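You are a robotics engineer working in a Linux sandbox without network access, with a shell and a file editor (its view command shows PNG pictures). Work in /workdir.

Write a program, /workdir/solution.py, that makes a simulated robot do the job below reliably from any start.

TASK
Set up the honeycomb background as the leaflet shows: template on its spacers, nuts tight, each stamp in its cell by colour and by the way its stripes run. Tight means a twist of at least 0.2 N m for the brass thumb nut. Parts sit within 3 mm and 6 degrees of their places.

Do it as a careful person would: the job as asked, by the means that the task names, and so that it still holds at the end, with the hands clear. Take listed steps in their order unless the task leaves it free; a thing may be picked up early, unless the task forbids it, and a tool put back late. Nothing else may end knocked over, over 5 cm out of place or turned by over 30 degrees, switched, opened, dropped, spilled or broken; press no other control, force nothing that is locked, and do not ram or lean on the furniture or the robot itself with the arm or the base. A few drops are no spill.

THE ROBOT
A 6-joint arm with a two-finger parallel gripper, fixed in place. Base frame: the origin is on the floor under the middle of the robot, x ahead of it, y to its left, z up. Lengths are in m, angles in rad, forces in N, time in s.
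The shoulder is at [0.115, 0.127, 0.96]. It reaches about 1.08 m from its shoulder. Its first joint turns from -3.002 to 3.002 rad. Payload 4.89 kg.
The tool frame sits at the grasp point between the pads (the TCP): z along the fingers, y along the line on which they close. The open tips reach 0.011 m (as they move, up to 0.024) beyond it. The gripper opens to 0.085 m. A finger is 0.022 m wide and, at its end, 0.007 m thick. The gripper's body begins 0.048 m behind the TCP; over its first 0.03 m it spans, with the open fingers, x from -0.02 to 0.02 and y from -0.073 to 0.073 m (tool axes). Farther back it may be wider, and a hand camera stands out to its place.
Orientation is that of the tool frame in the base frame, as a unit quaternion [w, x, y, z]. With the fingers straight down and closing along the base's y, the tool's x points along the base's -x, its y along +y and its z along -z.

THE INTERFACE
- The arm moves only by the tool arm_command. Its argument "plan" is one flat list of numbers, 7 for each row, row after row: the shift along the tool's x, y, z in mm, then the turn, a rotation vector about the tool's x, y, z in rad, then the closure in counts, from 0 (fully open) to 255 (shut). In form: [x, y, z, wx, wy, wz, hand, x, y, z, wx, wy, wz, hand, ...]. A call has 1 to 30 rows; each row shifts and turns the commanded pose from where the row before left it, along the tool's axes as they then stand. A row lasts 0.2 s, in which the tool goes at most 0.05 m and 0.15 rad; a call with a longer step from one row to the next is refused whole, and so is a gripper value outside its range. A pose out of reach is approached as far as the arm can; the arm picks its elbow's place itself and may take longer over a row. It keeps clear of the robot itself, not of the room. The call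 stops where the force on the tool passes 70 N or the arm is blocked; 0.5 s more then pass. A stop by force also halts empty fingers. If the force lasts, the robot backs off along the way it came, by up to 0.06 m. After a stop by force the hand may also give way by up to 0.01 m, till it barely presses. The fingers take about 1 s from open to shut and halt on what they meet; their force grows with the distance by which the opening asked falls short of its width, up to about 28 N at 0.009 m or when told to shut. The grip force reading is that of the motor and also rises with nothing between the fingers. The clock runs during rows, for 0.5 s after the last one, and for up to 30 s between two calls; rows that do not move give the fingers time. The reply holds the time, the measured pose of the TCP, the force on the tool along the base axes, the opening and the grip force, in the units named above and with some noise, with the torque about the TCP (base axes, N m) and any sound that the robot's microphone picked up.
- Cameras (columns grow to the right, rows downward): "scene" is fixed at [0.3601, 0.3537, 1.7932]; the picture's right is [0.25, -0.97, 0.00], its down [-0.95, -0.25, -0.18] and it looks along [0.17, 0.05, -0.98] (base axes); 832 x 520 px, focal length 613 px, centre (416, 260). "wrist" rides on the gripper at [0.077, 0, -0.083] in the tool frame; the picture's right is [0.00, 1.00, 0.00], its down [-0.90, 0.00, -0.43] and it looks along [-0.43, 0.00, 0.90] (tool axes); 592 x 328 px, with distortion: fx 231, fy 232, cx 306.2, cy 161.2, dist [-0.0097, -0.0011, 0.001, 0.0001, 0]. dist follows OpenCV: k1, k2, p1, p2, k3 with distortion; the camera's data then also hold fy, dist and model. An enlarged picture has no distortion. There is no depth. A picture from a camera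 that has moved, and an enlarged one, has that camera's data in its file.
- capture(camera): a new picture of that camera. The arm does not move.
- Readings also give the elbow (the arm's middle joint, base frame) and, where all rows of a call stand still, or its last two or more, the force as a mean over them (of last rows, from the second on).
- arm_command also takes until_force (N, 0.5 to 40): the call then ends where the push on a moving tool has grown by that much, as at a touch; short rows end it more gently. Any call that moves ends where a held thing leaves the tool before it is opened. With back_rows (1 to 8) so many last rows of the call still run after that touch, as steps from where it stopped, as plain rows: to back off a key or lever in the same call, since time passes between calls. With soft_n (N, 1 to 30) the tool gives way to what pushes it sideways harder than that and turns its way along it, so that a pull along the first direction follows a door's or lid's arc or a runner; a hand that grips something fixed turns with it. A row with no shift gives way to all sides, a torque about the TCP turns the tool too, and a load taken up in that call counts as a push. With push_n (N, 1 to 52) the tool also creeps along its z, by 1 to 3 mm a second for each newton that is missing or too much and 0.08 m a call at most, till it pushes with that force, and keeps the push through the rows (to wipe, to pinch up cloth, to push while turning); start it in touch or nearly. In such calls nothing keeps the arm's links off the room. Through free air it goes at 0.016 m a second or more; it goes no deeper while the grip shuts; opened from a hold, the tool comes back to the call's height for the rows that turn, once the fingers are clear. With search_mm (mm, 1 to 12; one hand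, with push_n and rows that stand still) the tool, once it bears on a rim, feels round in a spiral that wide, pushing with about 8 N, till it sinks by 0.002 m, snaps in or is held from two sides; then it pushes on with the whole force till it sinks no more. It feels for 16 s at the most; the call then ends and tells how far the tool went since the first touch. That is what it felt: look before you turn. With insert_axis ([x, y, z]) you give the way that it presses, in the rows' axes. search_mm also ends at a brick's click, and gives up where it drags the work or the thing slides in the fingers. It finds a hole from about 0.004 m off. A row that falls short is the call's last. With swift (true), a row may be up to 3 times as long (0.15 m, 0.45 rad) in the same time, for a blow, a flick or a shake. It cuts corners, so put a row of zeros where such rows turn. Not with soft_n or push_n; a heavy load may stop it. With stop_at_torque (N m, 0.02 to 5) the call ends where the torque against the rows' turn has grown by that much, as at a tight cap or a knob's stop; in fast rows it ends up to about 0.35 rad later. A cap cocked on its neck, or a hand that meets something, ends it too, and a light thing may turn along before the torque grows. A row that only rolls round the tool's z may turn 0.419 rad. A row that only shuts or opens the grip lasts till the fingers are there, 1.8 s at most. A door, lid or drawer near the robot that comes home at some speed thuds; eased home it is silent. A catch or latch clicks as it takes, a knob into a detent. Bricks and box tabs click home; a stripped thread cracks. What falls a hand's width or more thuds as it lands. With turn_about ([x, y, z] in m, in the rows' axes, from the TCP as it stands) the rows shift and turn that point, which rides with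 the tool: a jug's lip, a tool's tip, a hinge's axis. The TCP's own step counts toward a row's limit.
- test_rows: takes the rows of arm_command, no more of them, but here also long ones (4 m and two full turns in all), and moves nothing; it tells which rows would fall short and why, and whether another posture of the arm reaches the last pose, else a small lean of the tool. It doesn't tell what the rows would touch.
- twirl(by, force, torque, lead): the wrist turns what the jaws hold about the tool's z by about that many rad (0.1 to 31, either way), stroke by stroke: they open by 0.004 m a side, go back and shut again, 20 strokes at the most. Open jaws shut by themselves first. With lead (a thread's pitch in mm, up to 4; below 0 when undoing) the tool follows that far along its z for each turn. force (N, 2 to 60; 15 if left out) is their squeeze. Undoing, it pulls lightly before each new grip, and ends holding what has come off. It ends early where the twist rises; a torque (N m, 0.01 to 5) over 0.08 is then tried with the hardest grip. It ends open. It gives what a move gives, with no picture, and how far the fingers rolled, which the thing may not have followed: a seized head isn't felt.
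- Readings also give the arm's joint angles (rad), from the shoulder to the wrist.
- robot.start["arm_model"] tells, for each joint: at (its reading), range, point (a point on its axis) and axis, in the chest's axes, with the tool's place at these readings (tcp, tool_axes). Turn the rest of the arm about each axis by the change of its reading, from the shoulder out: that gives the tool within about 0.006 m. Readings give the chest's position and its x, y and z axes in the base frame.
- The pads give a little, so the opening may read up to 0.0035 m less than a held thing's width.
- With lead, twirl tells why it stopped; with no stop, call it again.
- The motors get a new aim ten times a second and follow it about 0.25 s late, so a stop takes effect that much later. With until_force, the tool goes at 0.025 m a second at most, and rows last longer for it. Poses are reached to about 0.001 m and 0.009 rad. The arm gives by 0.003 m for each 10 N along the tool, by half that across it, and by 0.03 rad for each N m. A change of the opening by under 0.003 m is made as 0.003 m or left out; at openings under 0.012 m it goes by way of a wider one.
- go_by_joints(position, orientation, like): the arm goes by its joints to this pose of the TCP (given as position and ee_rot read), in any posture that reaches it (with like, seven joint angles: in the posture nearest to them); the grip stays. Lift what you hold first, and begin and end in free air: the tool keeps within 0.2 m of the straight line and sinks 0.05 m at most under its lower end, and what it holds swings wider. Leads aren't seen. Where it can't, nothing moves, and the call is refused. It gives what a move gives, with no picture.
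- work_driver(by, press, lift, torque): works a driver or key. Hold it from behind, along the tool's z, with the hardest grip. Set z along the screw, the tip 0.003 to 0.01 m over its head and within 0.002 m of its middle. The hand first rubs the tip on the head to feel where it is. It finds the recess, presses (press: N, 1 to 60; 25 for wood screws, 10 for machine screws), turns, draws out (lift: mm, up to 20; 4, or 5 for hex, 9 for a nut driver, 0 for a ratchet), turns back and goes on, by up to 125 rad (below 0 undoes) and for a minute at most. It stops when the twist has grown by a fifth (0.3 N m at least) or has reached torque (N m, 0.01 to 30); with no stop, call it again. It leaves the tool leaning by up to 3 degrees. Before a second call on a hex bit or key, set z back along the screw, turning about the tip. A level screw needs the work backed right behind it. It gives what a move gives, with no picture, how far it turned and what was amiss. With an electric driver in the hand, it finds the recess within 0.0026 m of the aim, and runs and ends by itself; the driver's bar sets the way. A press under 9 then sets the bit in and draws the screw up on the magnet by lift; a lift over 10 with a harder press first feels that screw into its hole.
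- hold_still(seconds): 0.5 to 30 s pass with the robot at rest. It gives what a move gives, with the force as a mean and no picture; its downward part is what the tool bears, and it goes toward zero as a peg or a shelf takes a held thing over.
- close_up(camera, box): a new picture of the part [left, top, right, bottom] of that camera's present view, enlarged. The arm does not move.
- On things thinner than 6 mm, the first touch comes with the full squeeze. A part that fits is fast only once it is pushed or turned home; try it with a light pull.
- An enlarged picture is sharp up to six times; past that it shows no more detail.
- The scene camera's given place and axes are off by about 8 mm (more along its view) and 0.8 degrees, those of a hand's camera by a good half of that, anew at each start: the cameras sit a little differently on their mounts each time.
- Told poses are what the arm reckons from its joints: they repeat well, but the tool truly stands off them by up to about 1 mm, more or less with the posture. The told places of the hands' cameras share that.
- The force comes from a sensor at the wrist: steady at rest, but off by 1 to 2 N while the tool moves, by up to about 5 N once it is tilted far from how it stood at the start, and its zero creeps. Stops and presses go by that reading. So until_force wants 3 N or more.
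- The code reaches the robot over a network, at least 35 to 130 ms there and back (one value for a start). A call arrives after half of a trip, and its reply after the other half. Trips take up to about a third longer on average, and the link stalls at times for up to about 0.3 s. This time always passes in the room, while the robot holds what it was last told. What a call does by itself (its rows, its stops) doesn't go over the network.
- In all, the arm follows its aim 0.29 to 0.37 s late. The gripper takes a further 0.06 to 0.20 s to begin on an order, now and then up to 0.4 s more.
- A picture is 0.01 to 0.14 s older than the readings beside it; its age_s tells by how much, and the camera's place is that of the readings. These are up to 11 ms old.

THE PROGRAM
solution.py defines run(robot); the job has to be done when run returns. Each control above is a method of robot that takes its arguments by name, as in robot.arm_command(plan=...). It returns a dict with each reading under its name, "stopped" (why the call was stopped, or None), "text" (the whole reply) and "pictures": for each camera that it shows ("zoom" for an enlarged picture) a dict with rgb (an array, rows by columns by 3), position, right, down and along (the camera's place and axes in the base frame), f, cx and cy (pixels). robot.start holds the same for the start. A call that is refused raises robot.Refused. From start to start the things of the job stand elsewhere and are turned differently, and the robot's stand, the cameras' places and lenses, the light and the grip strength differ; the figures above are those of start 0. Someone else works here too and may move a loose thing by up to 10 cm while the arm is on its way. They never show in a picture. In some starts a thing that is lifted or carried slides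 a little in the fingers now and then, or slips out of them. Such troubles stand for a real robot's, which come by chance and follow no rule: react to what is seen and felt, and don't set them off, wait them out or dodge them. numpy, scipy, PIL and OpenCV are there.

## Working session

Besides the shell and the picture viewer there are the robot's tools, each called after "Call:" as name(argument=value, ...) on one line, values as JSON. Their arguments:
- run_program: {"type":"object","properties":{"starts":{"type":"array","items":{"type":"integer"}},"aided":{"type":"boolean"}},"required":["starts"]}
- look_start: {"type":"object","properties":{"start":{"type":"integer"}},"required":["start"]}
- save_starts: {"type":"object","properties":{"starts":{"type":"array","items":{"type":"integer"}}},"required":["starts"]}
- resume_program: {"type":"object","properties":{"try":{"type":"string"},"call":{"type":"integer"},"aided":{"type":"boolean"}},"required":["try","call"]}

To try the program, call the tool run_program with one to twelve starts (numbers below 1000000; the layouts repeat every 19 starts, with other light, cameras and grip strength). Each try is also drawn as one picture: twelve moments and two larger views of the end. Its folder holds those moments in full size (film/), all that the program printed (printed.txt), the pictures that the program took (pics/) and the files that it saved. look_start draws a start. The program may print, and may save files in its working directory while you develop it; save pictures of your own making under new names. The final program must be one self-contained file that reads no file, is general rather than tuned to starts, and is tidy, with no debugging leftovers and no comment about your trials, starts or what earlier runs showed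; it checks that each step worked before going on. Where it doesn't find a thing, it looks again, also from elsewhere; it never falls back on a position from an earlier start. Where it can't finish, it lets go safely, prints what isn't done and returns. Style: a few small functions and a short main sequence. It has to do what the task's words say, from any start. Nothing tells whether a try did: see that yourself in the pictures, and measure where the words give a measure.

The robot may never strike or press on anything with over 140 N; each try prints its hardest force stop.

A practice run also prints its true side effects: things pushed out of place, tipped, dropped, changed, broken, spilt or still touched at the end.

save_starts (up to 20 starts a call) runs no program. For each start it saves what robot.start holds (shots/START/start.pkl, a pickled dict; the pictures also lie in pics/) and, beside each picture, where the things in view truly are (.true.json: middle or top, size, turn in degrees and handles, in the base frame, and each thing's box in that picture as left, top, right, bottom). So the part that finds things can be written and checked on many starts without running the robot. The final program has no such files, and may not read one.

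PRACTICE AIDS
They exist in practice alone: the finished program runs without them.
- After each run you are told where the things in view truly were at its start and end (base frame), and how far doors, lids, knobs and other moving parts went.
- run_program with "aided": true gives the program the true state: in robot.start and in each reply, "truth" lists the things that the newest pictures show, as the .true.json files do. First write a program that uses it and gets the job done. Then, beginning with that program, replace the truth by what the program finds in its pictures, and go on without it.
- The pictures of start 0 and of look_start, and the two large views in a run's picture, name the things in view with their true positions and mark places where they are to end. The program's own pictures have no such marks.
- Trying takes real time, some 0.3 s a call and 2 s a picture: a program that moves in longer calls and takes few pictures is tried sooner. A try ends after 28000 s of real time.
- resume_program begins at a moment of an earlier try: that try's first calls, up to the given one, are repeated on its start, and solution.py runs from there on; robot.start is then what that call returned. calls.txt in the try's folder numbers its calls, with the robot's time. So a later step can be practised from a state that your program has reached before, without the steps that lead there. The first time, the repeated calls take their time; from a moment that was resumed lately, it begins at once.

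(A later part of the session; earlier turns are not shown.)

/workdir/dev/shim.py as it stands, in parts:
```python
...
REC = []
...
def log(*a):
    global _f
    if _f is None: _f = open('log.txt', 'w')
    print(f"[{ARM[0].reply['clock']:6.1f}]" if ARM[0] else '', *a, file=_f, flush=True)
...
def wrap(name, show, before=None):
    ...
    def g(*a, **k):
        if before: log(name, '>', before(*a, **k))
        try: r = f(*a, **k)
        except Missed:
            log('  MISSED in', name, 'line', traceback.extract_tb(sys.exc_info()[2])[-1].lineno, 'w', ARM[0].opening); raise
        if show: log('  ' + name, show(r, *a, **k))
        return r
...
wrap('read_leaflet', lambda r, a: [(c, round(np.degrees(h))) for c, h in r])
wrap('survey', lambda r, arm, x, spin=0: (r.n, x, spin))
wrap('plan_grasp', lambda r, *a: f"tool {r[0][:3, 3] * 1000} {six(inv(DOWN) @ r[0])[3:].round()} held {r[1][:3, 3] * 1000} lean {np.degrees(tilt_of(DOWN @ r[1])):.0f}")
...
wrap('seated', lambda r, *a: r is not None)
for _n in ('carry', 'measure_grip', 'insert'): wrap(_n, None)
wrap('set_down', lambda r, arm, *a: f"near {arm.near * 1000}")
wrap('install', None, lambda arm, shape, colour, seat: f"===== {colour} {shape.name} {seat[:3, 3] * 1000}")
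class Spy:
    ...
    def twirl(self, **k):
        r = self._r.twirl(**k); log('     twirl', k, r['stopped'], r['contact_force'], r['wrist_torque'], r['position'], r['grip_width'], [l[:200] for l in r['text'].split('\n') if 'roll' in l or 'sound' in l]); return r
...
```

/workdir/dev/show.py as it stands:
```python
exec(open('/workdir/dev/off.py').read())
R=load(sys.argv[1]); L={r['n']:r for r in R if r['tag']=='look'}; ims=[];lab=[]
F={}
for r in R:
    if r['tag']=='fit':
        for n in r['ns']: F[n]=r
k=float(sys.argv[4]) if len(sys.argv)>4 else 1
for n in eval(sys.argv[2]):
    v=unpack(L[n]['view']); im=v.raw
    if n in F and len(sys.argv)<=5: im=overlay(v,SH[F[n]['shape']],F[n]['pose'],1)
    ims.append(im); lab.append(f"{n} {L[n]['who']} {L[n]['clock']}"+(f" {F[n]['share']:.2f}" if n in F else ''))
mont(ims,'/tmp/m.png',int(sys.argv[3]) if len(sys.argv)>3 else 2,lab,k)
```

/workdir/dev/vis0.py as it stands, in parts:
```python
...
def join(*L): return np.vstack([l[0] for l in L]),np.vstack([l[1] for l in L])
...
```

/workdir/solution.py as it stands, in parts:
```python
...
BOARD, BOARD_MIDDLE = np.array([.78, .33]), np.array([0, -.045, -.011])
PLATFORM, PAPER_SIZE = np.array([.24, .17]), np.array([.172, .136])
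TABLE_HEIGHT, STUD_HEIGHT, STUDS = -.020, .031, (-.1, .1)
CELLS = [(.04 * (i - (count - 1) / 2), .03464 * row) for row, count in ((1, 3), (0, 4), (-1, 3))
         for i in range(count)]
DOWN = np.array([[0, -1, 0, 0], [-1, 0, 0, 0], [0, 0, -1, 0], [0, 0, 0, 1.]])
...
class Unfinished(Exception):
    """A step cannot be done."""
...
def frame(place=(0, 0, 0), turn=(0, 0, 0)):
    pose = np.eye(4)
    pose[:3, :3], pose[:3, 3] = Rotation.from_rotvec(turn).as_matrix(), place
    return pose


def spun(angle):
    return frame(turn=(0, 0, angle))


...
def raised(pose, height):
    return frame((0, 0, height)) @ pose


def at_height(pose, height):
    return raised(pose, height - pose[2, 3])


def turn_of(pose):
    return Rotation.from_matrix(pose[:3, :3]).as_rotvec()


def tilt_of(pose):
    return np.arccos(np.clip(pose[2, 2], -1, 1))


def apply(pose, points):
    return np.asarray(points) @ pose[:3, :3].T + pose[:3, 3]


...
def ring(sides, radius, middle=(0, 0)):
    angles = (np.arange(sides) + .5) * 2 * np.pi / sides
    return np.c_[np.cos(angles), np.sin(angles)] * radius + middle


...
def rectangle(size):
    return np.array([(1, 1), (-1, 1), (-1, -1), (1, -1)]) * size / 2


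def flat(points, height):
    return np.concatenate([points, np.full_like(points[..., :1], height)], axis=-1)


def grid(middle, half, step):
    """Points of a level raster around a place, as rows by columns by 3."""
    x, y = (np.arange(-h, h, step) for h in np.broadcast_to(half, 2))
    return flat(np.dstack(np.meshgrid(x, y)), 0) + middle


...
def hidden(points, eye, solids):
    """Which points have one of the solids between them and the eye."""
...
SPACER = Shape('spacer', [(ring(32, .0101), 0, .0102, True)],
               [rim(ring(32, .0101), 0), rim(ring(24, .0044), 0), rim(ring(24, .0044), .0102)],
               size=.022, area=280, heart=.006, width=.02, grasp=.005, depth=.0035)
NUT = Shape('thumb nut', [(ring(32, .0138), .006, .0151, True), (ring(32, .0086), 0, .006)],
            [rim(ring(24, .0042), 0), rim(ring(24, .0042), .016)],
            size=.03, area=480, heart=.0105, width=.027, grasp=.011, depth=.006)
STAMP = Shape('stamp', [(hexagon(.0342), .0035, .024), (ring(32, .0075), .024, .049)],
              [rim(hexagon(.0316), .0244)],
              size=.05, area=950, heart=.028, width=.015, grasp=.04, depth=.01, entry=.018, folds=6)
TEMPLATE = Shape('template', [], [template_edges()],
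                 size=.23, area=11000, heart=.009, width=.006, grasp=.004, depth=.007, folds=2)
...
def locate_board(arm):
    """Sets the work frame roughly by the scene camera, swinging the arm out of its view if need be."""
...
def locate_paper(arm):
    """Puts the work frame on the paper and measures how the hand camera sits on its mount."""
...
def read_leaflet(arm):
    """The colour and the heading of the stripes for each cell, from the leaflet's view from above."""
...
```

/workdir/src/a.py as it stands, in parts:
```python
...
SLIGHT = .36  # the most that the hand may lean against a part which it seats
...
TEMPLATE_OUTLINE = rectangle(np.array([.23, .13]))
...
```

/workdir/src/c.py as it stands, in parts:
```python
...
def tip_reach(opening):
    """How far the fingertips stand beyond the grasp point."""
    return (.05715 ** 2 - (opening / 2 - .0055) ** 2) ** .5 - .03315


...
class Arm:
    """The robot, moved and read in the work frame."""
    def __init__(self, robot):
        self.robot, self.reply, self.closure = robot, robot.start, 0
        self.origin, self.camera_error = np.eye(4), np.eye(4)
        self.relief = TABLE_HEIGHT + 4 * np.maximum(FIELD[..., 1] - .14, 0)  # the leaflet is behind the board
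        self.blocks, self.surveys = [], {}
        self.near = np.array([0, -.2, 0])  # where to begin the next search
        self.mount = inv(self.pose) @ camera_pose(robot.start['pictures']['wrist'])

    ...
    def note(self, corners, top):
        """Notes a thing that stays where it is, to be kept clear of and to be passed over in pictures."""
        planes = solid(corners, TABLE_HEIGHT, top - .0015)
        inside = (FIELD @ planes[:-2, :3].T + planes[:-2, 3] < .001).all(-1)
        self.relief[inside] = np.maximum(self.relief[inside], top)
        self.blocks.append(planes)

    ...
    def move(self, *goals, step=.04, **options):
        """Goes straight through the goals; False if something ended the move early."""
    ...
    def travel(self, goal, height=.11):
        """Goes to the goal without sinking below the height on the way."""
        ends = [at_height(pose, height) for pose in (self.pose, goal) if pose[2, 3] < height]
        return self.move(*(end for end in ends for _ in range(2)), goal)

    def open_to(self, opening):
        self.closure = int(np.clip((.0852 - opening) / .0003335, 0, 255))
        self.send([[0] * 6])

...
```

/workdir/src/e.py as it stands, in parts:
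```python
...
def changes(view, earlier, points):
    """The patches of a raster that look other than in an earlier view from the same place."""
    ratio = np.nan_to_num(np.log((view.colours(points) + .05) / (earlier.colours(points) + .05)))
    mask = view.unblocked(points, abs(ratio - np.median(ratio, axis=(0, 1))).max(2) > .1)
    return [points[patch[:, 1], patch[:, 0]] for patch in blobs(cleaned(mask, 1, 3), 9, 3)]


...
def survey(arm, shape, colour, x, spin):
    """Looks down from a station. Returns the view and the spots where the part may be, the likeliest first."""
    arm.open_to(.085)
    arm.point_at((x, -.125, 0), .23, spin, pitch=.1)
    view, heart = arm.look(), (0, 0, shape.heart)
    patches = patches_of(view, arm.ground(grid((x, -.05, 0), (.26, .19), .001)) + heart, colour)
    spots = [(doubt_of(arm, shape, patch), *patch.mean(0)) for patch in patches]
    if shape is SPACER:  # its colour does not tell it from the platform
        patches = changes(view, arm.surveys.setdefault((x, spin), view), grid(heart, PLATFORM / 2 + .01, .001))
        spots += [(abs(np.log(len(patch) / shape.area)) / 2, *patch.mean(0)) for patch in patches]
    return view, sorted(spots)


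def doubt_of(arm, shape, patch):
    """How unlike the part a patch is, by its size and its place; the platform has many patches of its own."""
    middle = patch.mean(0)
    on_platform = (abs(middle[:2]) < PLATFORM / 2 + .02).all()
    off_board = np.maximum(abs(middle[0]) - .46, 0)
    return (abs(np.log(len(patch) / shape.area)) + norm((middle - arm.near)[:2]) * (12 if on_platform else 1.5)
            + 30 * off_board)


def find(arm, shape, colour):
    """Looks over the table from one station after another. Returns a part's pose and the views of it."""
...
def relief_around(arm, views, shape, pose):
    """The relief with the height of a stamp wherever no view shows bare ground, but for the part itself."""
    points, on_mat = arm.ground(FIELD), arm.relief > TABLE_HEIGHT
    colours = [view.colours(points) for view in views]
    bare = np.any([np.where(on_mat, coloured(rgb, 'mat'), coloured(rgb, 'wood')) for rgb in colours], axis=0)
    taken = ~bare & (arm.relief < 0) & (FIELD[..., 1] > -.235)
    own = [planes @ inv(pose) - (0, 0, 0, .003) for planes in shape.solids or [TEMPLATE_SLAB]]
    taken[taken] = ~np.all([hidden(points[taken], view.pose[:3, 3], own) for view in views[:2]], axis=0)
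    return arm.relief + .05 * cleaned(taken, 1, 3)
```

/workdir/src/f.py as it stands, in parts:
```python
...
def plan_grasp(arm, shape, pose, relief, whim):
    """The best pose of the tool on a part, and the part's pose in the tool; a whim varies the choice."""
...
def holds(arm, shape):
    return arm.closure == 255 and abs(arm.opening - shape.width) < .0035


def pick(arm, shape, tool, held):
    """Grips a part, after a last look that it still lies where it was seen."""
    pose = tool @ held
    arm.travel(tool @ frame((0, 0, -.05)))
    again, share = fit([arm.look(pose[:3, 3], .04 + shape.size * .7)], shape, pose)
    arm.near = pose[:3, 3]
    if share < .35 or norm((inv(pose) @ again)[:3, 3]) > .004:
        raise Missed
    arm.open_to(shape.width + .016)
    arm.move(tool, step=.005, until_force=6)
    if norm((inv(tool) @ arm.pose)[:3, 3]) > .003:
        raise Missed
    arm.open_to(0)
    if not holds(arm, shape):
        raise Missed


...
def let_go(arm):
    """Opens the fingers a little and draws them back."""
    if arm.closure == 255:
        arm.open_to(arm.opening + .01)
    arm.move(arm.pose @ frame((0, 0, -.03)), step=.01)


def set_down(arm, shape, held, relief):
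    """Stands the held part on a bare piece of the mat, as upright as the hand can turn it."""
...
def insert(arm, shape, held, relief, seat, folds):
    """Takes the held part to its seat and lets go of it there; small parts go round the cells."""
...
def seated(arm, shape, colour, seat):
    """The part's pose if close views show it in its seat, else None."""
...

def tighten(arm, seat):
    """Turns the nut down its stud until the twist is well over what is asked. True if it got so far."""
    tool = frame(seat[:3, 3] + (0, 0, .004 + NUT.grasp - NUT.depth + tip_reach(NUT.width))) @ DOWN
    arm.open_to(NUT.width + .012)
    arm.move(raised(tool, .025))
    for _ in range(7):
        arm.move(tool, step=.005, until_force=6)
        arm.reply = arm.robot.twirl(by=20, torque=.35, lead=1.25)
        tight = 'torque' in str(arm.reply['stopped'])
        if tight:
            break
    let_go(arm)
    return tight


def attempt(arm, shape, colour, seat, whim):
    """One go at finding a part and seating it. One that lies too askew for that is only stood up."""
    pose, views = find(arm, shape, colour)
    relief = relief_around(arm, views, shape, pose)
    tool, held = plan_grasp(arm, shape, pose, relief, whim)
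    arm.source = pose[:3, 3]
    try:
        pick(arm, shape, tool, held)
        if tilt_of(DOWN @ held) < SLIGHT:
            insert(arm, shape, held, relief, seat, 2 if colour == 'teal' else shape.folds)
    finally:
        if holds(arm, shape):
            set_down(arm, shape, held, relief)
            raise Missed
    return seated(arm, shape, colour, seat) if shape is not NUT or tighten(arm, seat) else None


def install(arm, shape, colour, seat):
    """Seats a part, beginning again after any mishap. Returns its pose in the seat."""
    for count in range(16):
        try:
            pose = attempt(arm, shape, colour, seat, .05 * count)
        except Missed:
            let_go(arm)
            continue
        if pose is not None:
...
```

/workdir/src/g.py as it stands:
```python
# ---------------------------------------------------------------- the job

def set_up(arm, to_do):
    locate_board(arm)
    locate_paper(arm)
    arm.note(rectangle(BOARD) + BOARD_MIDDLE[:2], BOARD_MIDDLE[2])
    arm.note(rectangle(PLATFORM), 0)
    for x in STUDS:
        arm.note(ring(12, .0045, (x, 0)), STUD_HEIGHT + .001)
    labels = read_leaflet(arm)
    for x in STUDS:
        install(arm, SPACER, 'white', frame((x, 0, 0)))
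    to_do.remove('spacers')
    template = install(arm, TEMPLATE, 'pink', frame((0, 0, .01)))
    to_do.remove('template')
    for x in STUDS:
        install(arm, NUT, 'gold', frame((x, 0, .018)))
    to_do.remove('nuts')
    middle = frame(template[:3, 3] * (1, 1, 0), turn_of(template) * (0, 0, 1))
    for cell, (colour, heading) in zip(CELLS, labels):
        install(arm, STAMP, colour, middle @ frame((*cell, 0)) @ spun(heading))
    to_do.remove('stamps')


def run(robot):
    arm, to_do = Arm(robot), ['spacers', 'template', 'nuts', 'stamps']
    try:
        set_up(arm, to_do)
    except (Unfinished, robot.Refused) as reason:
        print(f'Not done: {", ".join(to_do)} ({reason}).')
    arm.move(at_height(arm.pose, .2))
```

View /workdir/start0/pics/000_scene.png

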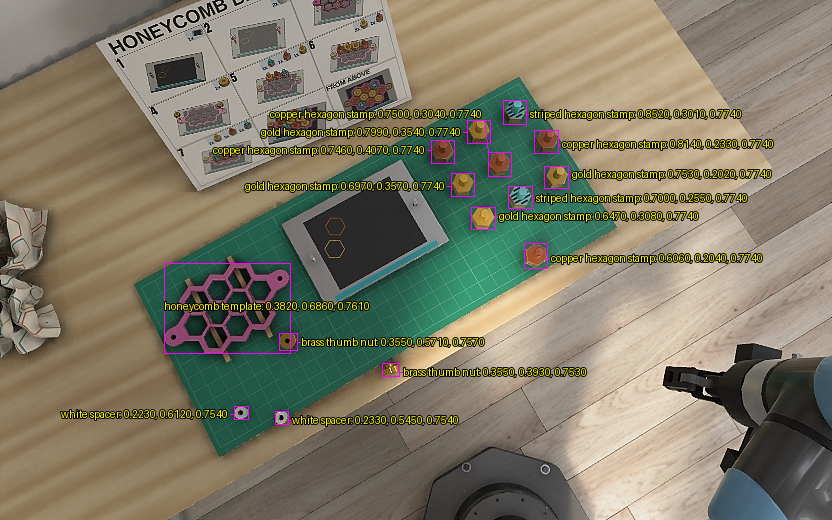

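```bash
cd /workdir && python - <<'EOF'
import re
def sub(path, old, new):
    s=open(path).read(); assert s.count(old)==1,(path,old,s.count(old)); open(path,'w').write(s.replace(old,new))
sub('src/e.py','''    spots = [(doubt_of(arm, shape, patch), *patch.mean(0)) for patch in patches]
    if shape is SPACER:  # its colour does not tell it from the platform
        patches = changes(view, arm.surveys.setdefault((x, spin), view), grid(heart, PLATFORM / 2 + .01, .001))
        spots += [(abs(np.log(len(patch) / shape.area)) / 2, *patch.mean(0)) for patch in patches]
    return view, sorted(spots)


def doubt_of(arm, shape, patch):
    """How unlike the part a patch is, by its size and its place; the platform has many patches of its own."""
    middle = patch.mean(0)
    on_platform = (abs(middle[:2]) < PLATFORM / 2 + .02).all()
    off_board = np.maximum(abs(middle[0]) - .46, 0)
    return (abs(np.log(len(patch) / shape.area)) + norm((middle - arm.near)[:2]) * (12 if on_platform else 1.5)
            + 30 * off_board)
''','''    spots = [(doubt_of(arm, patch, shape.area), *patch.mean(0)) for patch in patches]
    if shape is SPACER:  # on the platform its colour does not give it away, but the change and its shadow do
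        patches = changes(view, arm.surveys.setdefault((x, spin), view), grid(heart, PLATFORM / 2 + .01, .001))
        spots += [(doubt_of(arm, patch, 2.5 * shape.area) / 2, *patch.mean(0)) for patch in patches]
    return view, sorted(spots)


def doubt_of(arm, patch, area):
    """How unlike a part a patch is, by its size and its place; the platform has many patches of its own."""
    middle = patch.mean(0)
    on_platform = (abs(middle[:2]) < PLATFORM / 2 + .02).all()
    return (abs(np.log(len(patch) / area)) + norm((middle - arm.near)[:2]) * (12 if on_platform else 1.5)
            + 30 * max(abs(middle[0]) - .46, 0))
''')
sub('src/e.py','''    taken[taken] = ~np.all([hidden(points[taken], view.pose[:3, 3], own) for view in views[:2]], axis=0)
''','''    taken[taken] = ~np.all([hidden(points[taken], view.pose[:3, 3], own) for view in views[:2]], axis=0)
    taken[taken] = ~hidden(points[taken], views[2].pose[:3, 3], arm.blocks)
''')
s=open('src/f.py').read()
i=s.index('def tighten')
s=s[:i]+'''def tighten(arm, seat):
    """Turns the nut down its stud until the twist is well over what is asked."""
    tool = frame(seat[:3, 3] + (0, 0, .004 + NUT.grasp - NUT.depth + tip_reach(NUT.width))) @ DOWN
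    arm.travel(raised(tool, .04))
    arm.open_to(NUT.width + .012)
    for _ in range(8):
        arm.move(tool, step=.005, until_force=6)
        arm.reply = arm.robot.twirl(by=20, torque=.35, lead=1.25)
        if 'torque' in str(arm.reply['stopped']):
            return let_go(arm)
    raise Unfinished('a thumb nut does not get tight')


def bring(arm, shape, colour, seat, whim):
    """One go at finding a part and taking it to its seat. One that lies too askew for that is only stood up."""
    pose, views = find(arm, shape, colour)
    arm.near = arm.source = pose[:3, 3]
    if shape is NUT and norm((pose - seat)[:2, 3]) < .003:
        return
    relief = relief_around(arm, views, shape, pose)
    tool, held = plan_grasp(arm, shape, pose, relief, whim)
    try:
        pick(arm, shape, tool, held)
        if tilt_of(DOWN @ held) < SLIGHT:
            insert(arm, shape, held, relief, seat, 2 if colour == 'teal' else shape.folds)
    finally:
        if holds(arm, shape):
            set_down(arm, shape, held, relief)


def install(arm, shape, colour, seat):
    """Seats a part, beginning again after any mishap, and notes that it is there."""
    for count in range(16):
        try:
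            bring(arm, shape, colour, seat, .05 * count)
        except Missed:
            let_go(arm)
        if norm((arm.near - seat[:3, 3])[:2]) > .01:
            continue
        if shape is NUT and seated(arm, NUT, colour, raised(seat, .008)) is not None:
            tighten(arm, seat)
        pose = seated(arm, shape, colour, seat)
        if pose is not None:
            for corners, _, top, *_ in shape.bodies or [(TEMPLATE_OUTLINE, 0, .006)]:
                arm.note(apply(pose, flat(corners * 1.05, 0))[:, :2], seat[2, 3] + top + .002)
            arm.near = arm.source
            return
    raise Unfinished(f'the {colour} {shape.name} does not go into its place')


'''
s=s.replace("    arm.near = pose[:3, 3]\n    if share < .35 or","    if share < .35 or")
open('src/f.py','w').write(s)
sub('src/c.py',"        self.near = np.array([0, -.2, 0])  # where to begin the next search\n","        self.near = self.source = np.array([0, -.2, 0])  # where a part was last, and where it was taken from\n")
open('src/g.py','w').write('''# ---------------------------------------------------------------- the job

def survey_workplace(arm):
    locate_board(arm)
    locate_paper(arm)
    arm.note(rectangle(BOARD) + BOARD_MIDDLE[:2], BOARD_MIDDLE[2])
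    arm.note(rectangle(PLATFORM), 0)
    for x in STUDS:
        arm.note(ring(12, .0045, (x, 0)), STUD_HEIGHT + .001)


def set_stamps(arm, labels):
    template = seated(arm, TEMPLATE, 'pink', frame((0, 0, .01)))
    if template is None:
        raise Unfinished('the template is not in its place')
    middle = frame(template[:3, 3] * (1, 1, 0), turn_of(template) * (0, 0, 1))
    for cell, (colour, heading) in zip(CELLS, labels):
        install(arm, STAMP, colour, middle @ frame((*cell, 0)) @ spun(heading))


def run(robot):
    arm, to_do = Arm(robot), ['spacers', 'template', 'nuts', 'stamps']
    try:
        survey_workplace(arm)
        labels = read_leaflet(arm)
        for x in STUDS:
            install(arm, SPACER, 'white', frame((x, 0, 0)))
        to_do.remove('spacers')
        install(arm, TEMPLATE, 'pink', frame((0, 0, .01)))
        to_do.remove('template')
        for x in STUDS:
            install(arm, NUT, 'gold', frame((x, 0, .018)))
        to_do.remove('nuts')
        set_stamps(arm, labels)
    except (Unfinished, robot.Refused) as reason:
        print(f'Not done: {", ".join(to_do)} ({reason}).')
        let_go(arm)
    arm.move(at_height(arm.pose, .2))
''')
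# shim
sub('dev/shim.py',"wrap('survey', lambda r, arm, x, spin=0: (r.n, x, spin))","wrap('survey', lambda r, arm, shape, colour, x, spin: f\"{r[0].n} x {x} spin {spin} \" + ' '.join(f'{d:.1f}@({a*1000:.0f},{b*1000:.0f})' for d, a, b, c in r[1][:4]))\nwrap('inspect', lambda r, *a: r is not None)\ndef _ra(r, arm, views, shape, pose):\n    REC.append(dict(tag='relief', ns=[v.n for v in views], relief=np.int8(r.clip(-.1,.12)*1000), pose=pose, shape=shape.name)); return ''\n_rel = relief_around\ndef relief_around(*a):\n    r = _rel(*a); _ra(r, *a); return r")
sub('dev/shim.py',"for _n in ('carry', 'measure_grip', 'insert'): wrap(_n, None)","for _n in ('carry', 'measure_grip', 'insert', 'tighten'): wrap(_n, None)")
sub('dev/shim.py',"wrap('set_down', lambda r, arm, *a: f\"near {arm.near * 1000}\")","wrap('set_down', lambda r, arm, *a: f\"near {arm.near * 1000}\", lambda *a: '')")
EOF
cat > dev/nonuts.py <<'EOF'
_install = install
def install(arm, shape, colour, seat):
    if shape is NUT: return
    return _install(arm, shape, colour, seat)
EOF
cat src/*.py dev/shim.py > solution.py; python -c "import solution" && echo ok; sed -n '/^def pick/,/^def carry/p' src/f.py
```

```text
ok
def pick(arm, shape, tool, held):
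    """Grips a part, after a last look that it still lies where it was seen."""
    pose = tool @ held
    arm.travel(tool @ frame((0, 0, -.05)))
    again, share = fit([arm.look(pose[:3, 3], .04 + shape.size * .7)], shape, pose)
    if share < .35 or norm((inv(pose) @ again)[:3, 3]) > .004:
        raise Missed
    arm.open_to(shape.width + .016)
    arm.move(tool, step=.005, until_force=6)
    if norm((inv(tool) @ arm.pose)[:3, 3]) > .003:
        raise Missed
    arm.open_to(0)
    if not holds(arm, shape):
        raise Missed


def carry(arm, shape, held, relief, *goals):
```

Call:
run_program(starts=[3,7], aided=true)

```text
start 3: the program ran to its end; ended at 989 s after 467 calls; force stops 0; side effects: none; picture: runs/017_start3/film.png
truly, at the start (base frame, m): honeycomb template middle [0.346, 0.863, 0.761], turned -45.0 degrees; white spacer middle [0.142, 0.75, 0.749], turned 142.0 degrees; white spacer middle [0.231, 0.776, 0.754], turned 70.0 degrees; gold hexagon stamp middle [0.661, 0.534, 0.774], turned -40.0 degrees; copper hexagon stamp middle [0.694, 0.605, 0.774], turned 20.0 degrees; striped hexagon stamp middle [0.665, 0.431, 0.774], turned -45.0 degrees; copper hexagon stamp middle [0.714, 0.481, 0.774], turned -33.0 degrees; gold hexagon stamp middle [0.764, 0.53, 0.774], turned -49.0 degrees; gold hexagon stamp middle [0.852, 0.354, 0.765], turned -104.0 degrees; copper hexagon stamp middle [0.776, 0.405, 0.774], turned 62.0 degrees; striped hexagon stamp middle [0.817, 0.477, 0.774], turned -45.0 degrees; copper hexagon stamp middle [0.561, 0.402, 0.774], turned -136.0 degrees; gold hexagon stamp middle [0.63, 0.484, 0.774], turned 130.0 degrees; brass thumb nut middle [0.231, 0.661, 0.753], turned -40.0 degrees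; brass thumb nut middle [0.366, 0.616, 0.757], turned 123.0 degrees; green project board middle [0.502, 0.643, 0.748], turned -45.0 degrees
truly, at the end (base frame, m): honeycomb template middle [0.534, 0.675, 0.774], turned -45.0 degrees; gold hexagon stamp middle [0.519, 0.689, 0.785], turned -45.0 degrees; copper hexagon stamp middle [0.558, 0.7, 0.785], turned 15.0 degrees; striped hexagon stamp middle [0.587, 0.671, 0.785], turned 15.0 degrees; copper hexagon stamp middle [0.492, 0.718, 0.785], turned -45.0 degrees; gold hexagon stamp middle [0.548, 0.661, 0.785], turned -44.0 degrees; gold hexagon stamp middle [0.538, 0.622, 0.785], turned -105.0 degrees; copper hexagon stamp middle [0.576, 0.632, 0.785], turned 75.0 degrees; striped hexagon stamp middle [0.481, 0.678, 0.785], turned -45.0 degrees; copper hexagon stamp middle [0.51, 0.651, 0.785], turned -105.0 degrees; gold hexagon stamp middle [0.53, 0.728, 0.785], turned 134.0 degrees; brass thumb nut middle [0.463, 0.746, 0.786], turned -96.0 degrees; brass thumb nut middle [0.605, 0.605, 0.786], turned 104.0 degrees; stamp platform middle [0.534, 0.675, 0.77], turned -45.0 degrees; green project board middle [0.502, 0.643, 0.748], turned -45.0 degrees; honeycomb leaflet middle [0.679, 0.926, 0.873], turned -44.0 degrees

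start 7: the program ran to its end; ended at 1294 s after 444 calls; force stops 0; side effects: none; picture: runs/017_start7/film.png
truly, at the start (base frame, m): honeycomb template middle [0.488, 0.721, 0.761], turned -45.0 degrees; white spacer middle [0.334, 0.601, 0.754], turned -38.0 degrees; white spacer middle [0.412, 0.596, 0.754], turned -7.0 degrees; gold hexagon stamp middle [0.783, 0.411, 0.774], turned 38.0 degrees; copper hexagon stamp middle [0.852, 0.442, 0.774], turned -54.0 degrees; striped hexagon stamp middle [0.806, 0.29, 0.774], turned -45.0 degrees; copper hexagon stamp middle [0.873, 0.327, 0.774], turned 124.0 degrees; gold hexagon stamp middle [0.905, 0.389, 0.774], turned -49.0 degrees; gold hexagon stamp middle [0.945, 0.196, 0.765], turned 125.0 degrees; copper hexagon stamp middle [0.909, 0.286, 0.774], turned -54.0 degrees; striped hexagon stamp middle [0.958, 0.336, 0.774], turned -45.0 degrees; copper hexagon stamp middle [0.739, 0.268, 0.774], turned -170.0 degrees; gold hexagon stamp middle [0.759, 0.331, 0.774], turned -46.0 degrees; brass thumb nut middle [0.428, 0.532, 0.757], turned -104.0 degrees; brass thumb nut middle [0.456, 0.462, 0.757], turned 142.0 degrees
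truly, at the end (base frame, m): honeycomb template middle [0.676, 0.534, 0.774], turned -45.0 degrees; white spacer middle [0.746, 0.463, 0.765], turned 13.0 degrees; gold hexagon stamp middle [0.783, 0.411, 0.774], turned 38.0 degrees; copper hexagon stamp middle [0.852, 0.442, 0.774], turned -54.0 degrees; striped hexagon stamp middle [0.806, 0.29, 0.774], turned -45.0 degrees; copper hexagon stamp middle [0.873, 0.327, 0.774], turned 124.0 degrees; gold hexagon stamp middle [0.905, 0.389, 0.774], turned -49.0 degrees; gold hexagon stamp middle [0.945, 0.196, 0.765], turned 125.0 degrees; copper hexagon stamp middle [0.909, 0.286, 0.774], turned -54.0 degrees; striped hexagon stamp middle [0.958, 0.336, 0.774], turned -45.0 degrees; copper hexagon stamp middle [0.739, 0.268, 0.774], turned -170.0 degrees; gold hexagon stamp middle [0.759, 0.331, 0.774], turned -46.0 degrees; brass thumb nut middle [0.581, 0.552, 0.768], turned 53.0 degrees; brass thumb nut middle [0.605, 0.605, 0.786], turned 150.0 degrees; stamp platform middle [0.675, 0.534, 0.77], turned -45.0 degrees; green project board middle [0.643, 0.502, 0.748], turned -45.0 degrees
Not done: nuts, stamps (no gold thumb nut is to be found).
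```

```bash
cd /workdir; grep -v "fit seated\|   seated True\|   inspect True\|fit pick" runs/017_start7/log.txt | cut -c1-200 | sed -n '1,110p'
```

```text
[  22.8]   calibrate [-3.3  1.4  1.7  2.2  1.9 -2.4] [ 2.9  1.  -0.5  0.   0.   1.1] 0.98
[  24.9]   read_leaflet [('gold', 0), ('copper', 0), ('teal', 60), ('copper', 0), ('gold', 0), ('gold', -60), ('copper', -60), ('teal', 0), ('copper', -60), ('gold', -60)]
[  24.9] install > ===== white spacer [-100.    0.    0.]
[  28.5]   survey 11 x 0 spin 0 0.8@(-232,-142) 1.8@(-33,-85) 2.3@(-106,-75) 2.6@(108,-16)
[  34.6]   best_pose [12, 13] 0.92 at [-230.  -142.5  -10.5] tilt 0.4
[  34.6]   plan_grasp tool [-230.2 -142.6   14.8] [  6.  -4. -31.] held [ 0.  -0.  25.3] lean 0
[  44.8]   pick w 0.0196 err [-0.2 -0.   0.6  2.5  3.2  1.1]
[  51.2]   best_pose [15] 0.83 at [-99.9  -0.1  43.2] tilt 0.7 off [  0.2  -0.2   0.2  -3.3  -9.9 193.6]
[  56.0]   lower True foot [-0.3  0.4  0.6]
[  63.1] install > ===== white spacer [100.   0.   0.]
[  67.8]   survey 18 x -0.28 spin 0 0.4@(-289,-194) 3.4@(-104,-25) 3.7@(-77,-76)
[  73.0]   best_pose [19, 20] 0.93 at [-288.9 -194.6  -10.3] tilt 0.2
[  73.0]   plan_grasp tool [-289.  -194.6   15. ] [  4.  -0. -88.] held [-0.   0.  25.3] lean 0
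[  83.2]   pick w 0.02 err [-0.1  0.4 -0.   2.3 -3.8 -1.9]
[  91.3]      send 30 {} at [100.7 -52.4  69.1] [ -1.   8. -56.] F [0.3, -0.2, -0.1] w 0.0 stopped in row 30: the held thing left the tool; the commanded pose is []
[  91.3]   MISSED in carry line 760 w 0.0
[  91.3]   MISSED in insert line 760 w 0.0
[  98.5]   survey 22 x 0.14 spin 0 0.4@(102,-49) 0.8@(110,-75) 2.1@(397,-79) 2.2@(3,-71)
[ 102.5]   best_pose [23, 24] 0.71 at [101.8 -51.2   0.1] tilt 0.8
[ 102.5]   plan_grasp tool [101.7 -51.5  25.5] [  1. -14. 179.] held [ 0.   0.  25.4] lean 0
[ 111.8]   pick w 0.0188 err [ 0.4  0.  -0.6  5.5  3.5 -2.1]
[ 117.7]   best_pose [26] 0.80 at [100.    1.6  42.4] tilt 1.0 off [ -0.4   1.4  -0.7   2.1  12.3 120.4]
[ 122.4]   lower True foot [0.1 0.7 0.2]
[ 129.7] install > ===== pink template [ 0.  0. 10.]
[ 133.4]   survey 29 x 0.14 spin 0 
[ 136.3]   survey 30 x 0 spin 0 1.6@(-218,-20)
[ 140.0]   survey 31 x 0.28 spin 0 
[ 144.2]   survey 32 x -0.14 spin 0 0.6@(-260,-3) 6.8@(-392,9)
[ 149.9]   best_pose [33, 34] 0.62 at [-265.1   -0.9   -1.4] tilt 0.4
[ 149.9]   plan_grasp tool [-265.1   -1.1   19.5] [-1. -7. -0.] held [ 0.   0.  20.9] lean 0
[ 160.9]   pick w 0.0068 err [-0.1 -0.2 -0.3  0.8 -3.3  0.2]
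[ 167.1]   best_pose [36] 0.74 at [-0.9  0.3 42.8] tilt 0.4 off [ 0.   0.2 -0.3  1.4 -0.5 -0.2]
[ 171.6]      send 8 {'until_force': 5} at [-0.2 -0.  36.6] [-4. -2.  0.] F [0.1, 0.3, 0.9] w 0.0064 stopped in row 8: the force on the tool changed by as much as was aske []
[ 172.9]      send 3 {'until_force': 7} at [ 0.1 -0.1 36.3] [-2. -1.  0.] F [0.2, 0.1, 0.5] w 0.0064 stopped in row 3: the force on the tool changed by as much as was aske []
[ 174.3]   lower True foot [ 0.1 -0.2  1.2]
[ 181.7] install > ===== gold thumb nut [-100.    0.   18.]
[ 186.6]   survey 39 x -0.28 spin 0 0.5@(-174,-176) 0.7@(-102,-207)
[ 191.8]   best_pose [40, 41] 0.76 at [-174.1 -176.4  -10.4] tilt 1.1
[ 191.8]   plan_grasp tool [-173.8 -176.8   18. ] [-10. -16. -99.] held [ 0.   0.  28.4] lean 0
[ 201.9]   pick w 0.0272 err [-0.5 -0.4  0.5  0.   2.9 -5.8]
[ 206.6]   MISSED in carry line 760 w 0.0088
[ 206.6]   MISSED in insert line 760 w 0.0088
[ 214.6]   seated False
[ 219.7]   seated False
[ 224.2]   survey 47 x -0.14 spin 0 0.6@(-104,-207) 0.8@(-82,-59)
[ 229.4]   best_pose [48, 49] 0.78 at [-104.  -206.4  -10.5] tilt 0.4
[ 229.4]   plan_grasp tool [-103.9 -206.5   17.9] [-7. -2. 95.] held [ 0.   0.  28.4] lean 0
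[ 239.5]   pick w 0.026 err [-0.3 -0.3 -0.1  1.6  4.2  5.6]
[ 245.3]   best_pose [51] 0.88 at [-99.2  -1.7  43.5] tilt 1.1 off [   1.4    0.9    0.4   -8.4   15.4 -112.4]
[ 248.6]      send 6 {'until_force': 5} at [-100.1    3.    59.6] [ -1.  19. -50.] F [0.4, 0.3, 0.0] w 0.026 stopped in row 4: the force on the tool changed by as much as was aske []
[ 252.0]      send 2 {'push_n': 6, 'search_mm': 3} at [-100.3    1.7   53.9] [ -1.  23. -52.] F [0.0, 0.5, 1.3] w 0.026 stopped in row 2: it sank and bears again, or is held from two sides;  ['the too
[ 252.0]   lower True foot [-0.3 -0.6  7.9]
[ 265.5]      twirl {'by': 20, 'torque': 0.35, 'lead': 1.25} None [0.7, 0.3, 0.3] [-0.07, 0.07, 0.01] [0.6051, 0.6043, 0.8071] 0.0404 ['fingers rolled: 18.5']
[ 335.9]      twirl {'by': 20, 'torque': 0.35, 'lead': 1.25} None [0.5, 0.2, 0.2] [-0.03, 0.08, 0.03] [0.6053, 0.6042, 0.8052] 0.0416 ['fingers rolled: 18.5']
[ 406.4]      twirl {'by': 20, 'torque': 0.35, 'lead': 1.25} the twist at the wrist rose to the torque asked for [-0.1, 0.5, -0.2] [-0.1, -0.02, 0.04] [0.6054, 0.6049, 0.8086] 0.0404 ['fingers rolled:
[ 465.6] install > ===== gold thumb nut [100.   0.  18.]
[ 469.1]   survey 56 x -0.14 spin 0 1.9@(-82,-59) 2.6@(-102,-6)
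[ 471.9]   survey 57 x 0 spin 0 1.1@(169,-8) 1.4@(213,-80) 1.8@(-74,-60) 2.0@(252,-79)
[ 475.6]   survey 58 x -0.28 spin 0 2.0@(-91,-59) 4.3@(-101,-12)
[ 480.7]   survey 59 x 0.14 spin 0 0.7@(260,66) 1.3@(205,-81) 1.4@(164,-4) 2.0@(-65,-61)
[ 486.7]   best_pose [60, 61] 0.29 at [269.9  76.7 -11.8] tilt 31.5
[ 486.7]   inspect False
[ 504.0]   survey 62 x -0.38 spin 0 
[ 509.5]   survey 63 x 0.28 spin 0 1.3@(200,-80) 1.4@(439,-41) 1.5@(158,-3) 1.7@(264,71)
[ 512.1]   survey 64 x 0.38 spin 0 1.4@(432,-42) 1.5@(196,-80) 1.6@(154,-3) 1.8@(260,71)
[ 517.0]   survey 65 x -0.14 spin 0 1.8@(-82,-59) 2.6@(-102,-6)
[ 520.8]   best_pose [66, 67] 0.56 at [-73.1 -53.9   0.3] tilt 34.3
[ 520.8]   inspect False
[ 530.0]   survey 68 x 0 spin 0 1.2@(170,-7) 1.4@(214,-80) 1.8@(-74,-60) 2.2@(253,-77)
[ 535.6]   best_pose [69, 70] 0.29 at [165.5 -19.7   5.8] tilt 18.0
[ 535.6]   inspect False
[ 552.5]   best_pose [71, 72] 0.28 at [195.6 -84.6   2.2] tilt 30.5
[ 552.5]   inspect False
[ 570.1]   best_pose [73, 74] 0.61 at [-79.  -54.4  16. ] tilt 173.6
[ 570.1]   inspect False
[ 580.6]   survey 75 x -0.28 spin 0 2.0@(-91,-59) 3.9@(-102,-11)
[ 584.8]   best_pose [76, 77] 0.54 at [-87.1 -54.3   0.7] tilt 38.6
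[ 584.8]   inspect False
[ 596.2]   survey 78 x 0.14 spin 0 0.9@(260,69) 1.3@(205,-81) 1.4@(164,-3) 1.9@(-65,-61)
[ 601.8]   best_pose [79, 80] 0.29 at [265.2  69.3   4.6] tilt 50.6
[ 601.8]   inspect False
[ 621.0]   best_pose [81, 82] 0.32 at [ 203.1 -101.8   18. ] tilt 89.9
[ 621.0]   inspect False
[ 641.6]   best_pose [83, 84] 0.31 at [169.  -28.1  17.3] tilt 84.1
[ 641.6]   inspect False
[ 659.4]   survey 85 x -0.38 spin 0 
[ 664.9]   survey 86 x 0.28 spin 0 1.3@(200,-80) 1.4@(439,-41) 1.5@(158,-3) 1.7@(264,71)
[ 670.2]   best_pose [87, 88] 0.33 at [ 202.8 -101.7   17.8] tilt 89.7
[ 670.2]   inspect False
[ 689.0]   best_pose [89, 90] 0.27 at [422.3 -46.8   8.9] tilt 47.4
[ 689.0]   inspect False
[ 708.5]   best_pose [91, 92] 0.28 at [164.  -22.5  10.9] tilt 33.0
[ 708.5]   inspect False
[ 721.0]   survey 93 x 0.38 spin 0 1.4@(433,-42) 1.5@(196,-80) 1.6@(154,-3) 1.8@(260,71)
[ 726.3]   best_pose [94, 95] 0.26 at [419.4 -46.7  13.4] tilt 88.7
[ 726.3]   inspect False
[ 744.1]   best_pose [96, 97] 0.33 at [ 202.4 -101.9   17.7] tilt 89.7
[ 744.1]   inspect False
[ 761.8]   best_pose [98, 99] 0.31 at [161.3 -20.7   1.3] tilt 15.9
[ 761.8]   inspect False
[ 778.6]   survey 100 x -0.14 spin 0.5 1.8@(-81,-59) 2.6@(-101,-6)
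[ 782.8]   best_pose [101, 102] 0.57 at [-86.8 -53.8   0.7] tilt 39.0
[ 782.8]   inspect False
[ 791.1]   survey 103 x 0 spin 0.5 1.4@(212,-81) 1.4@(169,-3) 1.9@(-72,-60) 2.0@(252,-78)
[ 796.7]   best_pose [104, 105] 0.30 at [207.1 -87.5   9.5] tilt 23.1
[ 796.7]   inspect False
[ 811.7]   best_pose [106, 107] 0.27 at [163.8 -25.6  23.2] tilt 50.2
[ 811.7]   inspect False
[ 829.7]   best_pose [108, 109] 0.55 at [-74.7 -54.    0.8] tilt 29.9
[ 829.7]   inspect False
```

View /workdir/runs/017_start7/film.png

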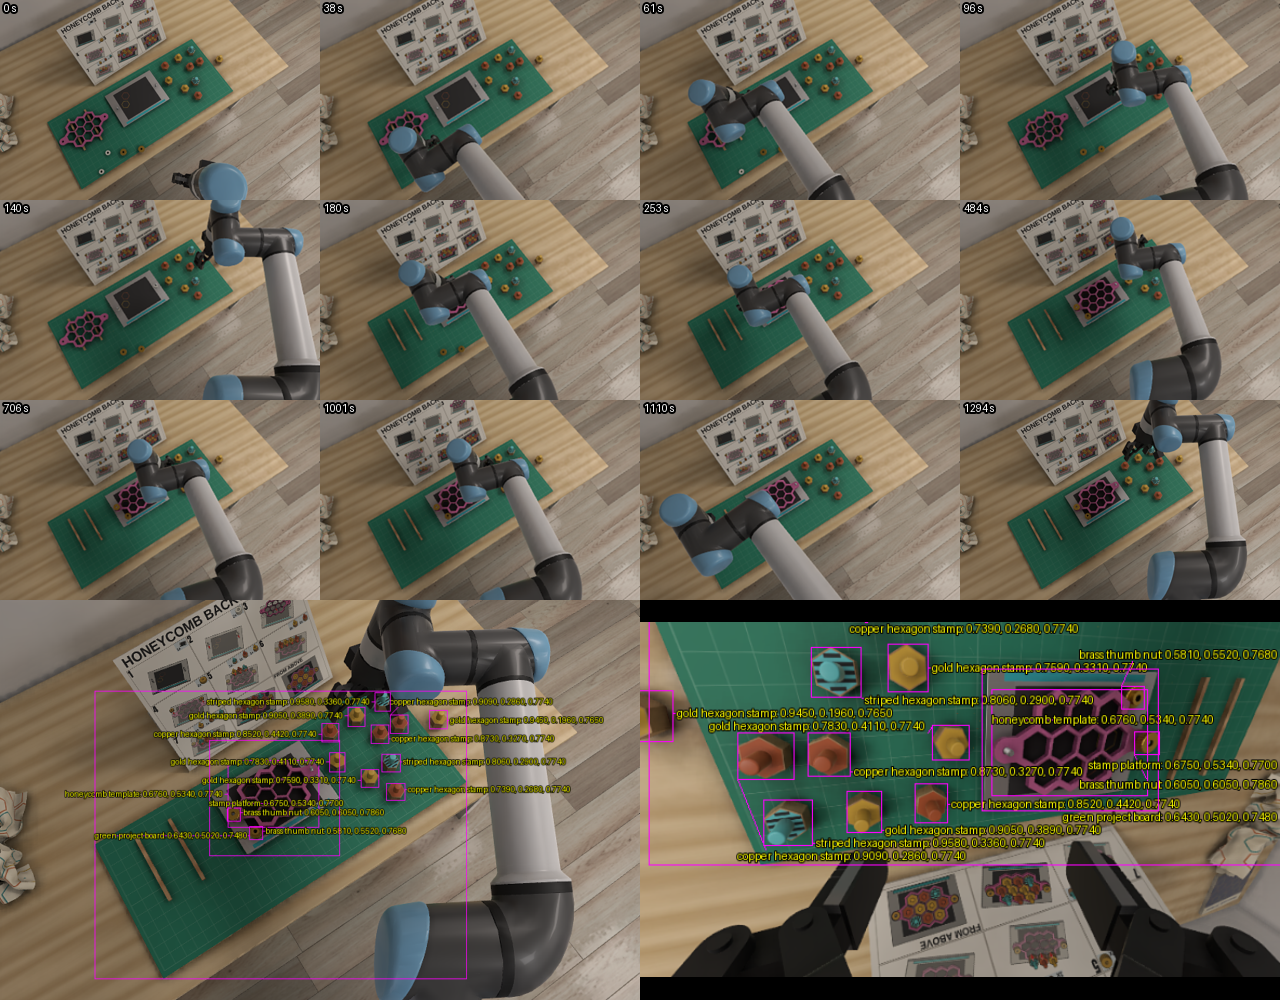

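```bash
cd /workdir && OMP_NUM_THREADS=1 python dev/show.py runs/017_start7 "[47,56,66,67,73,74]" 2 && grep -c . runs/017_start3/log.txt && grep -v "fit seated\|   seated True\|   inspect True\|fit pick\|twirl" runs/017_start3/log.txt | cut -c1-170 | sed -n '1,75p'
```

```text
207
[  21.3]   calibrate [-0.9  0.8 -2.   0.9 -9.1  1. ] [ 8.1 -0.9  2.6  0.   0.  -5.3] 0.98
[  23.3]   read_leaflet [('gold', -60), ('copper', 60), ('teal', 60), ('copper', 0), ('gold', -60), ('gold', -60), ('copper', -60), ('teal', 0), ('copper', -60), ('gold',
[  23.3] install > ===== white spacer [-100.    0.    0.]
[  26.7]   survey 12 x 0 spin 0 2.6@(5,-72) 3.0@(109,-18) 3.2@(3,-79) 4.4@(88,-19)
[  29.4]   survey 13 x -0.14 spin 0 0.7@(-286,-143) 0.8@(-333,-225) 2.7@(-97,-22) 2.8@(1,117)
[  34.8]   best_pose [14, 15] 0.96 at [-285.1 -142.9  -10.8] tilt 0.4
[  34.8]   plan_grasp tool [-285.1 -143.    14.5] [  2.  -7. -52.] held [ 0.   0.  25.3] lean 0
[  44.5]   pick w 0.0185 err [ 0.2 -0.   0.4 -2.2 -2.4  0.3]
[  51.1]   best_pose [17] 0.82 at [-99.7   1.2  43.3] tilt 0.4 off [ -0.5   0.5  -0.4  -4.1   3.5 111.1]
[  54.9]      send 11 {'until_force': 5} at [-100.1   -1.2   42.8] [  7.  -1. 196.] F [0.6, 0.1, 0.6] w 0.0185 stopped in row 8: the force on the tool changed by as much 
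[  56.0]      send 6 {'until_force': 7} at [-100.1   -1.2   42.8] [  7.  -1. 196.] F [0.9, 0.1, 0.6] w 0.0185 stopped in row 3: the force on the tool changed by as much a
[  57.2]      send 6 {'until_force': 7} at [-100.1   -1.2   42.8] [  7.  -1. 196.] F [0.9, 0.2, 0.4] w 0.0185 stopped in row 3: the force on the tool changed by as much a
[  58.3]      send 6 {'until_force': 7} at [-100.1   -1.2   42.8] [  7.  -1. 196.] F [0.9, 0.2, 0.7] w 0.0185 stopped in row 3: the force on the tool changed by as much a
[  58.3]   lower True foot [ 0.2 -0.5 17.1]
[  65.2] install > ===== white spacer [100.   0.   0.]
[  69.5]   survey 20 x -0.28 spin 0 0.5@(-330,-226) 3.9@(-105,-24) 4.1@(-80,-77)
[  74.6]   best_pose [21, 22] 0.71 at [-330.  -219.   -10.6] tilt 90.5
[  74.6]   plan_grasp tool [-328.6 -231.     9. ] [ -21. -357. -117.] held [-4.5  0.  22.6] lean 70
[  85.4]   pick w 0.0185 err [ 0.1  0.   0.1  6.4 -1.3 -2.6]
[  85.4] set_down > 
[  93.6]      send 5 {'until_force': 4} at [-311.5 -157.3   10.9] [-649.  897. 1135.] F [-0.4, -1.2, -0.3] w 0.0185 stopped in row 5: the force on the tool changed by as 
[  96.3]   set_down near [-328. -162.    0.]
[ 102.0]   survey 24 x -0.28 spin 0 0.1@(-327,-162) 3.2@(50,-87) 4.4@(-105,-24) 4.7@(-80,-76)
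[ 107.0]   best_pose [25, 26] 0.97 at [-326.1 -161.7  -11.2] tilt 0.3
[ 107.0]   plan_grasp tool [-326.2 -161.9   14.4] [ 1. -5. 20.] held [ 0.   0.  25.6] lean 0
[ 116.6]   pick w 0.0199 err [-0.3  0.4 -0.2  0.8 -0.2 -1.2]
[ 126.9]   best_pose [28] 0.85 at [100.8  -0.1  42.9] tilt 1.0 off [ 0.   0.  -0.1 -0.7 15.5 -7.5]
[ 131.4]   lower True foot [-0.3  0.1 -0.3]
[ 138.3] install > ===== pink template [ 0.  0. 10.]
[ 143.4]   survey 31 x -0.28 spin 0 0.3@(-265,5)
[ 148.4]   best_pose [32, 33] 0.75 at [-264.9    0.1   -2.6] tilt 0.3
[ 148.4]   plan_grasp tool [-264.9   -1.5   18.2] [  1. -93.   0.] held [ 0.3  0.  20.9] lean 5
[ 159.2]   pick w 0.0071 err [-0.3 -0.1  0.5 -2.   6.2 -3.2]
[ 165.4]   best_pose [35] 0.81 at [-0.4  0.1 44. ] tilt 0.9 off [ -0.    0.    0.9 -14.2  -1.1   1. ]
[ 169.5]   lower True foot [ 0.2 -0.4  0.3]
[ 176.3] install > ===== gold thumb nut [-100.    0.   18.]
[ 180.9]   survey 38 x -0.28 spin 0 0.4@(-204,-225) 2.5@(-85,-163) 2.6@(-73,-161)
[ 186.1]   best_pose [39, 40] 0.79 at [-205.3 -216.1   -7.3] tilt 88.7
[ 186.1]   plan_grasp tool [-203.8 -232.6    9.4] [ -15. -326.  -89.] held [-10.3   0.   21.2] lean 70
[ 198.3]   pick w 0.0273 err [-0.2  0.4  0.3 -1.8  2.2 -4.3]
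[ 198.3] set_down > 
[ 209.1]   set_down near [-204. -158.    0.]
[ 214.2]   survey 42 x -0.14 spin 0 0.1@(-203,-157) 0.3@(-77,-161)
[ 219.3]   best_pose [43, 44] 0.83 at [-202.7 -156.7  -11.5] tilt 0.3
[ 219.3]   plan_grasp tool [-202.5 -156.7   17. ] [  -5.   -3. -122.] held [ 0.  -0.  28.4] lean 0
[ 229.2]   pick w 0.0265 err [-0.7  0.5  0.6 -1.4  2.   1.6]
[ 235.1]   best_pose [46] 0.91 at [-99.2  -1.3  45.2] tilt 0.9 off [   1.6    0.3    2.2    3.1  -12.2 -134.7]
[ 238.4]      send 6 {'until_force': 5} at [-100.2    0.8   52.6] [  -6.  -11. -177.] F [0.8, 0.3, 0.9] w 0.0265 stopped in row 5: the force on the tool changed by as muc
[ 238.4]   lower True foot [-0.2 -0.5  8.3]
[ 413.7] install > ===== gold thumb nut [100.   0.  18.]
[ 416.9]   survey 51 x -0.14 spin 0 0.3@(-77,-161) 2.4@(-102,-5)
[ 421.9]   best_pose [52, 53] 0.83 at [ -77.3 -161.2  -10.9] tilt 0.7
[ 421.9]   plan_grasp tool [ -77.1 -161.    17.5] [-6. 10.  3.] held [-0.   0.  28.4] lean 0
[ 432.0]   pick w 0.0269 err [-0.4 -0.3  0.  -2.2  4.1 -3. ]
[ 438.4]   best_pose [55] 0.88 at [100.   -0.2  43.1] tilt 0.7 off [ 0.   0.7  0.6 -8.3 14.7 30.7]
[ 441.6]      send 6 {'until_force': 5} at [100.5   0.8  53.9] [-11.  11. 101.] F [0.3, -0.3, 1.1] w 0.0265 stopped in row 5: the force on the tool changed by as much as 
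[ 441.6]   lower True foot [ 0.4 -0.1  8.1]
[ 620.8] install > ===== gold stamp [-39.7  34.6   0. ]
[ 624.7]   survey 62 x -0.14 spin 0 2.9@(-105,-15) 3.8@(84,-13)
[ 627.5]   survey 63 x 0 spin 0 0.6@(199,-68) 0.8@(186,-13) 1.6@(241,-24) 2.1@(238,-84)
[ 631.7]   best_pose [64, 65] 0.77 at [203.2 -67.  -11.3] tilt 0.3
[ 631.7]   plan_grasp tool [203.1 -67.2  42.7] [ 1. -4.  7.] held [ 0.  0. 54.] lean 0
[ 641.1]   pick w 0.0147 err [-0.5 -0.2 -0.8  0.7  5.   1.9]
[ 647.7]   best_pose [67] 0.93 at [-39.9  34.7  30. ] tilt 0.6 off [ 0.3  0.1 -0.9 -8.  -5.7  2.5]
[ 651.5]   lower True foot [ 0.3 -0.2  0.4]
[ 658.0] install > ===== copper stamp [ 0.3 34.7  0. ]
[ 661.9]   survey 70 x 0.14 spin 0 0.2@(163,63) 0.3@(362,-20) 0.3@(211,-174) 0.4@(262,-14)
[ 665.8]   best_pose [71, 72] 0.76 at [163.2  64.1 -11.1] tilt 0.3
[ 665.8]   plan_grasp tool [163.3  63.9  42.9] [-4. -4. 93.] held [-0.  0. 54.] lean 0
[ 675.2]   pick w 0.0147 err [ 0.3  0.5  0.2  1.4 -1.3 -0.5]
[ 680.2]   best_pose [74] 0.85 at [ 0.3 35.7 30. ] tilt 0.3 off [ -0.2   0.    0.2  -1.5   4.2 -10.5]
[ 684.1]   lower True foot [-0.4 -0.6 -0.4]
[ 690.6] install > ===== teal stamp [40.3 34.7  0. ]
[ 694.5]   survey 77 x 0.14 spin 0 0.8@(269,-79) 1.9@(255,14) 2.8@(12,-84) 3.7@(255,-71)
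[ 698.9]   best_pose [78, 79] 0.87 at [265.1 -80.  -11.1] tilt 0.2
```

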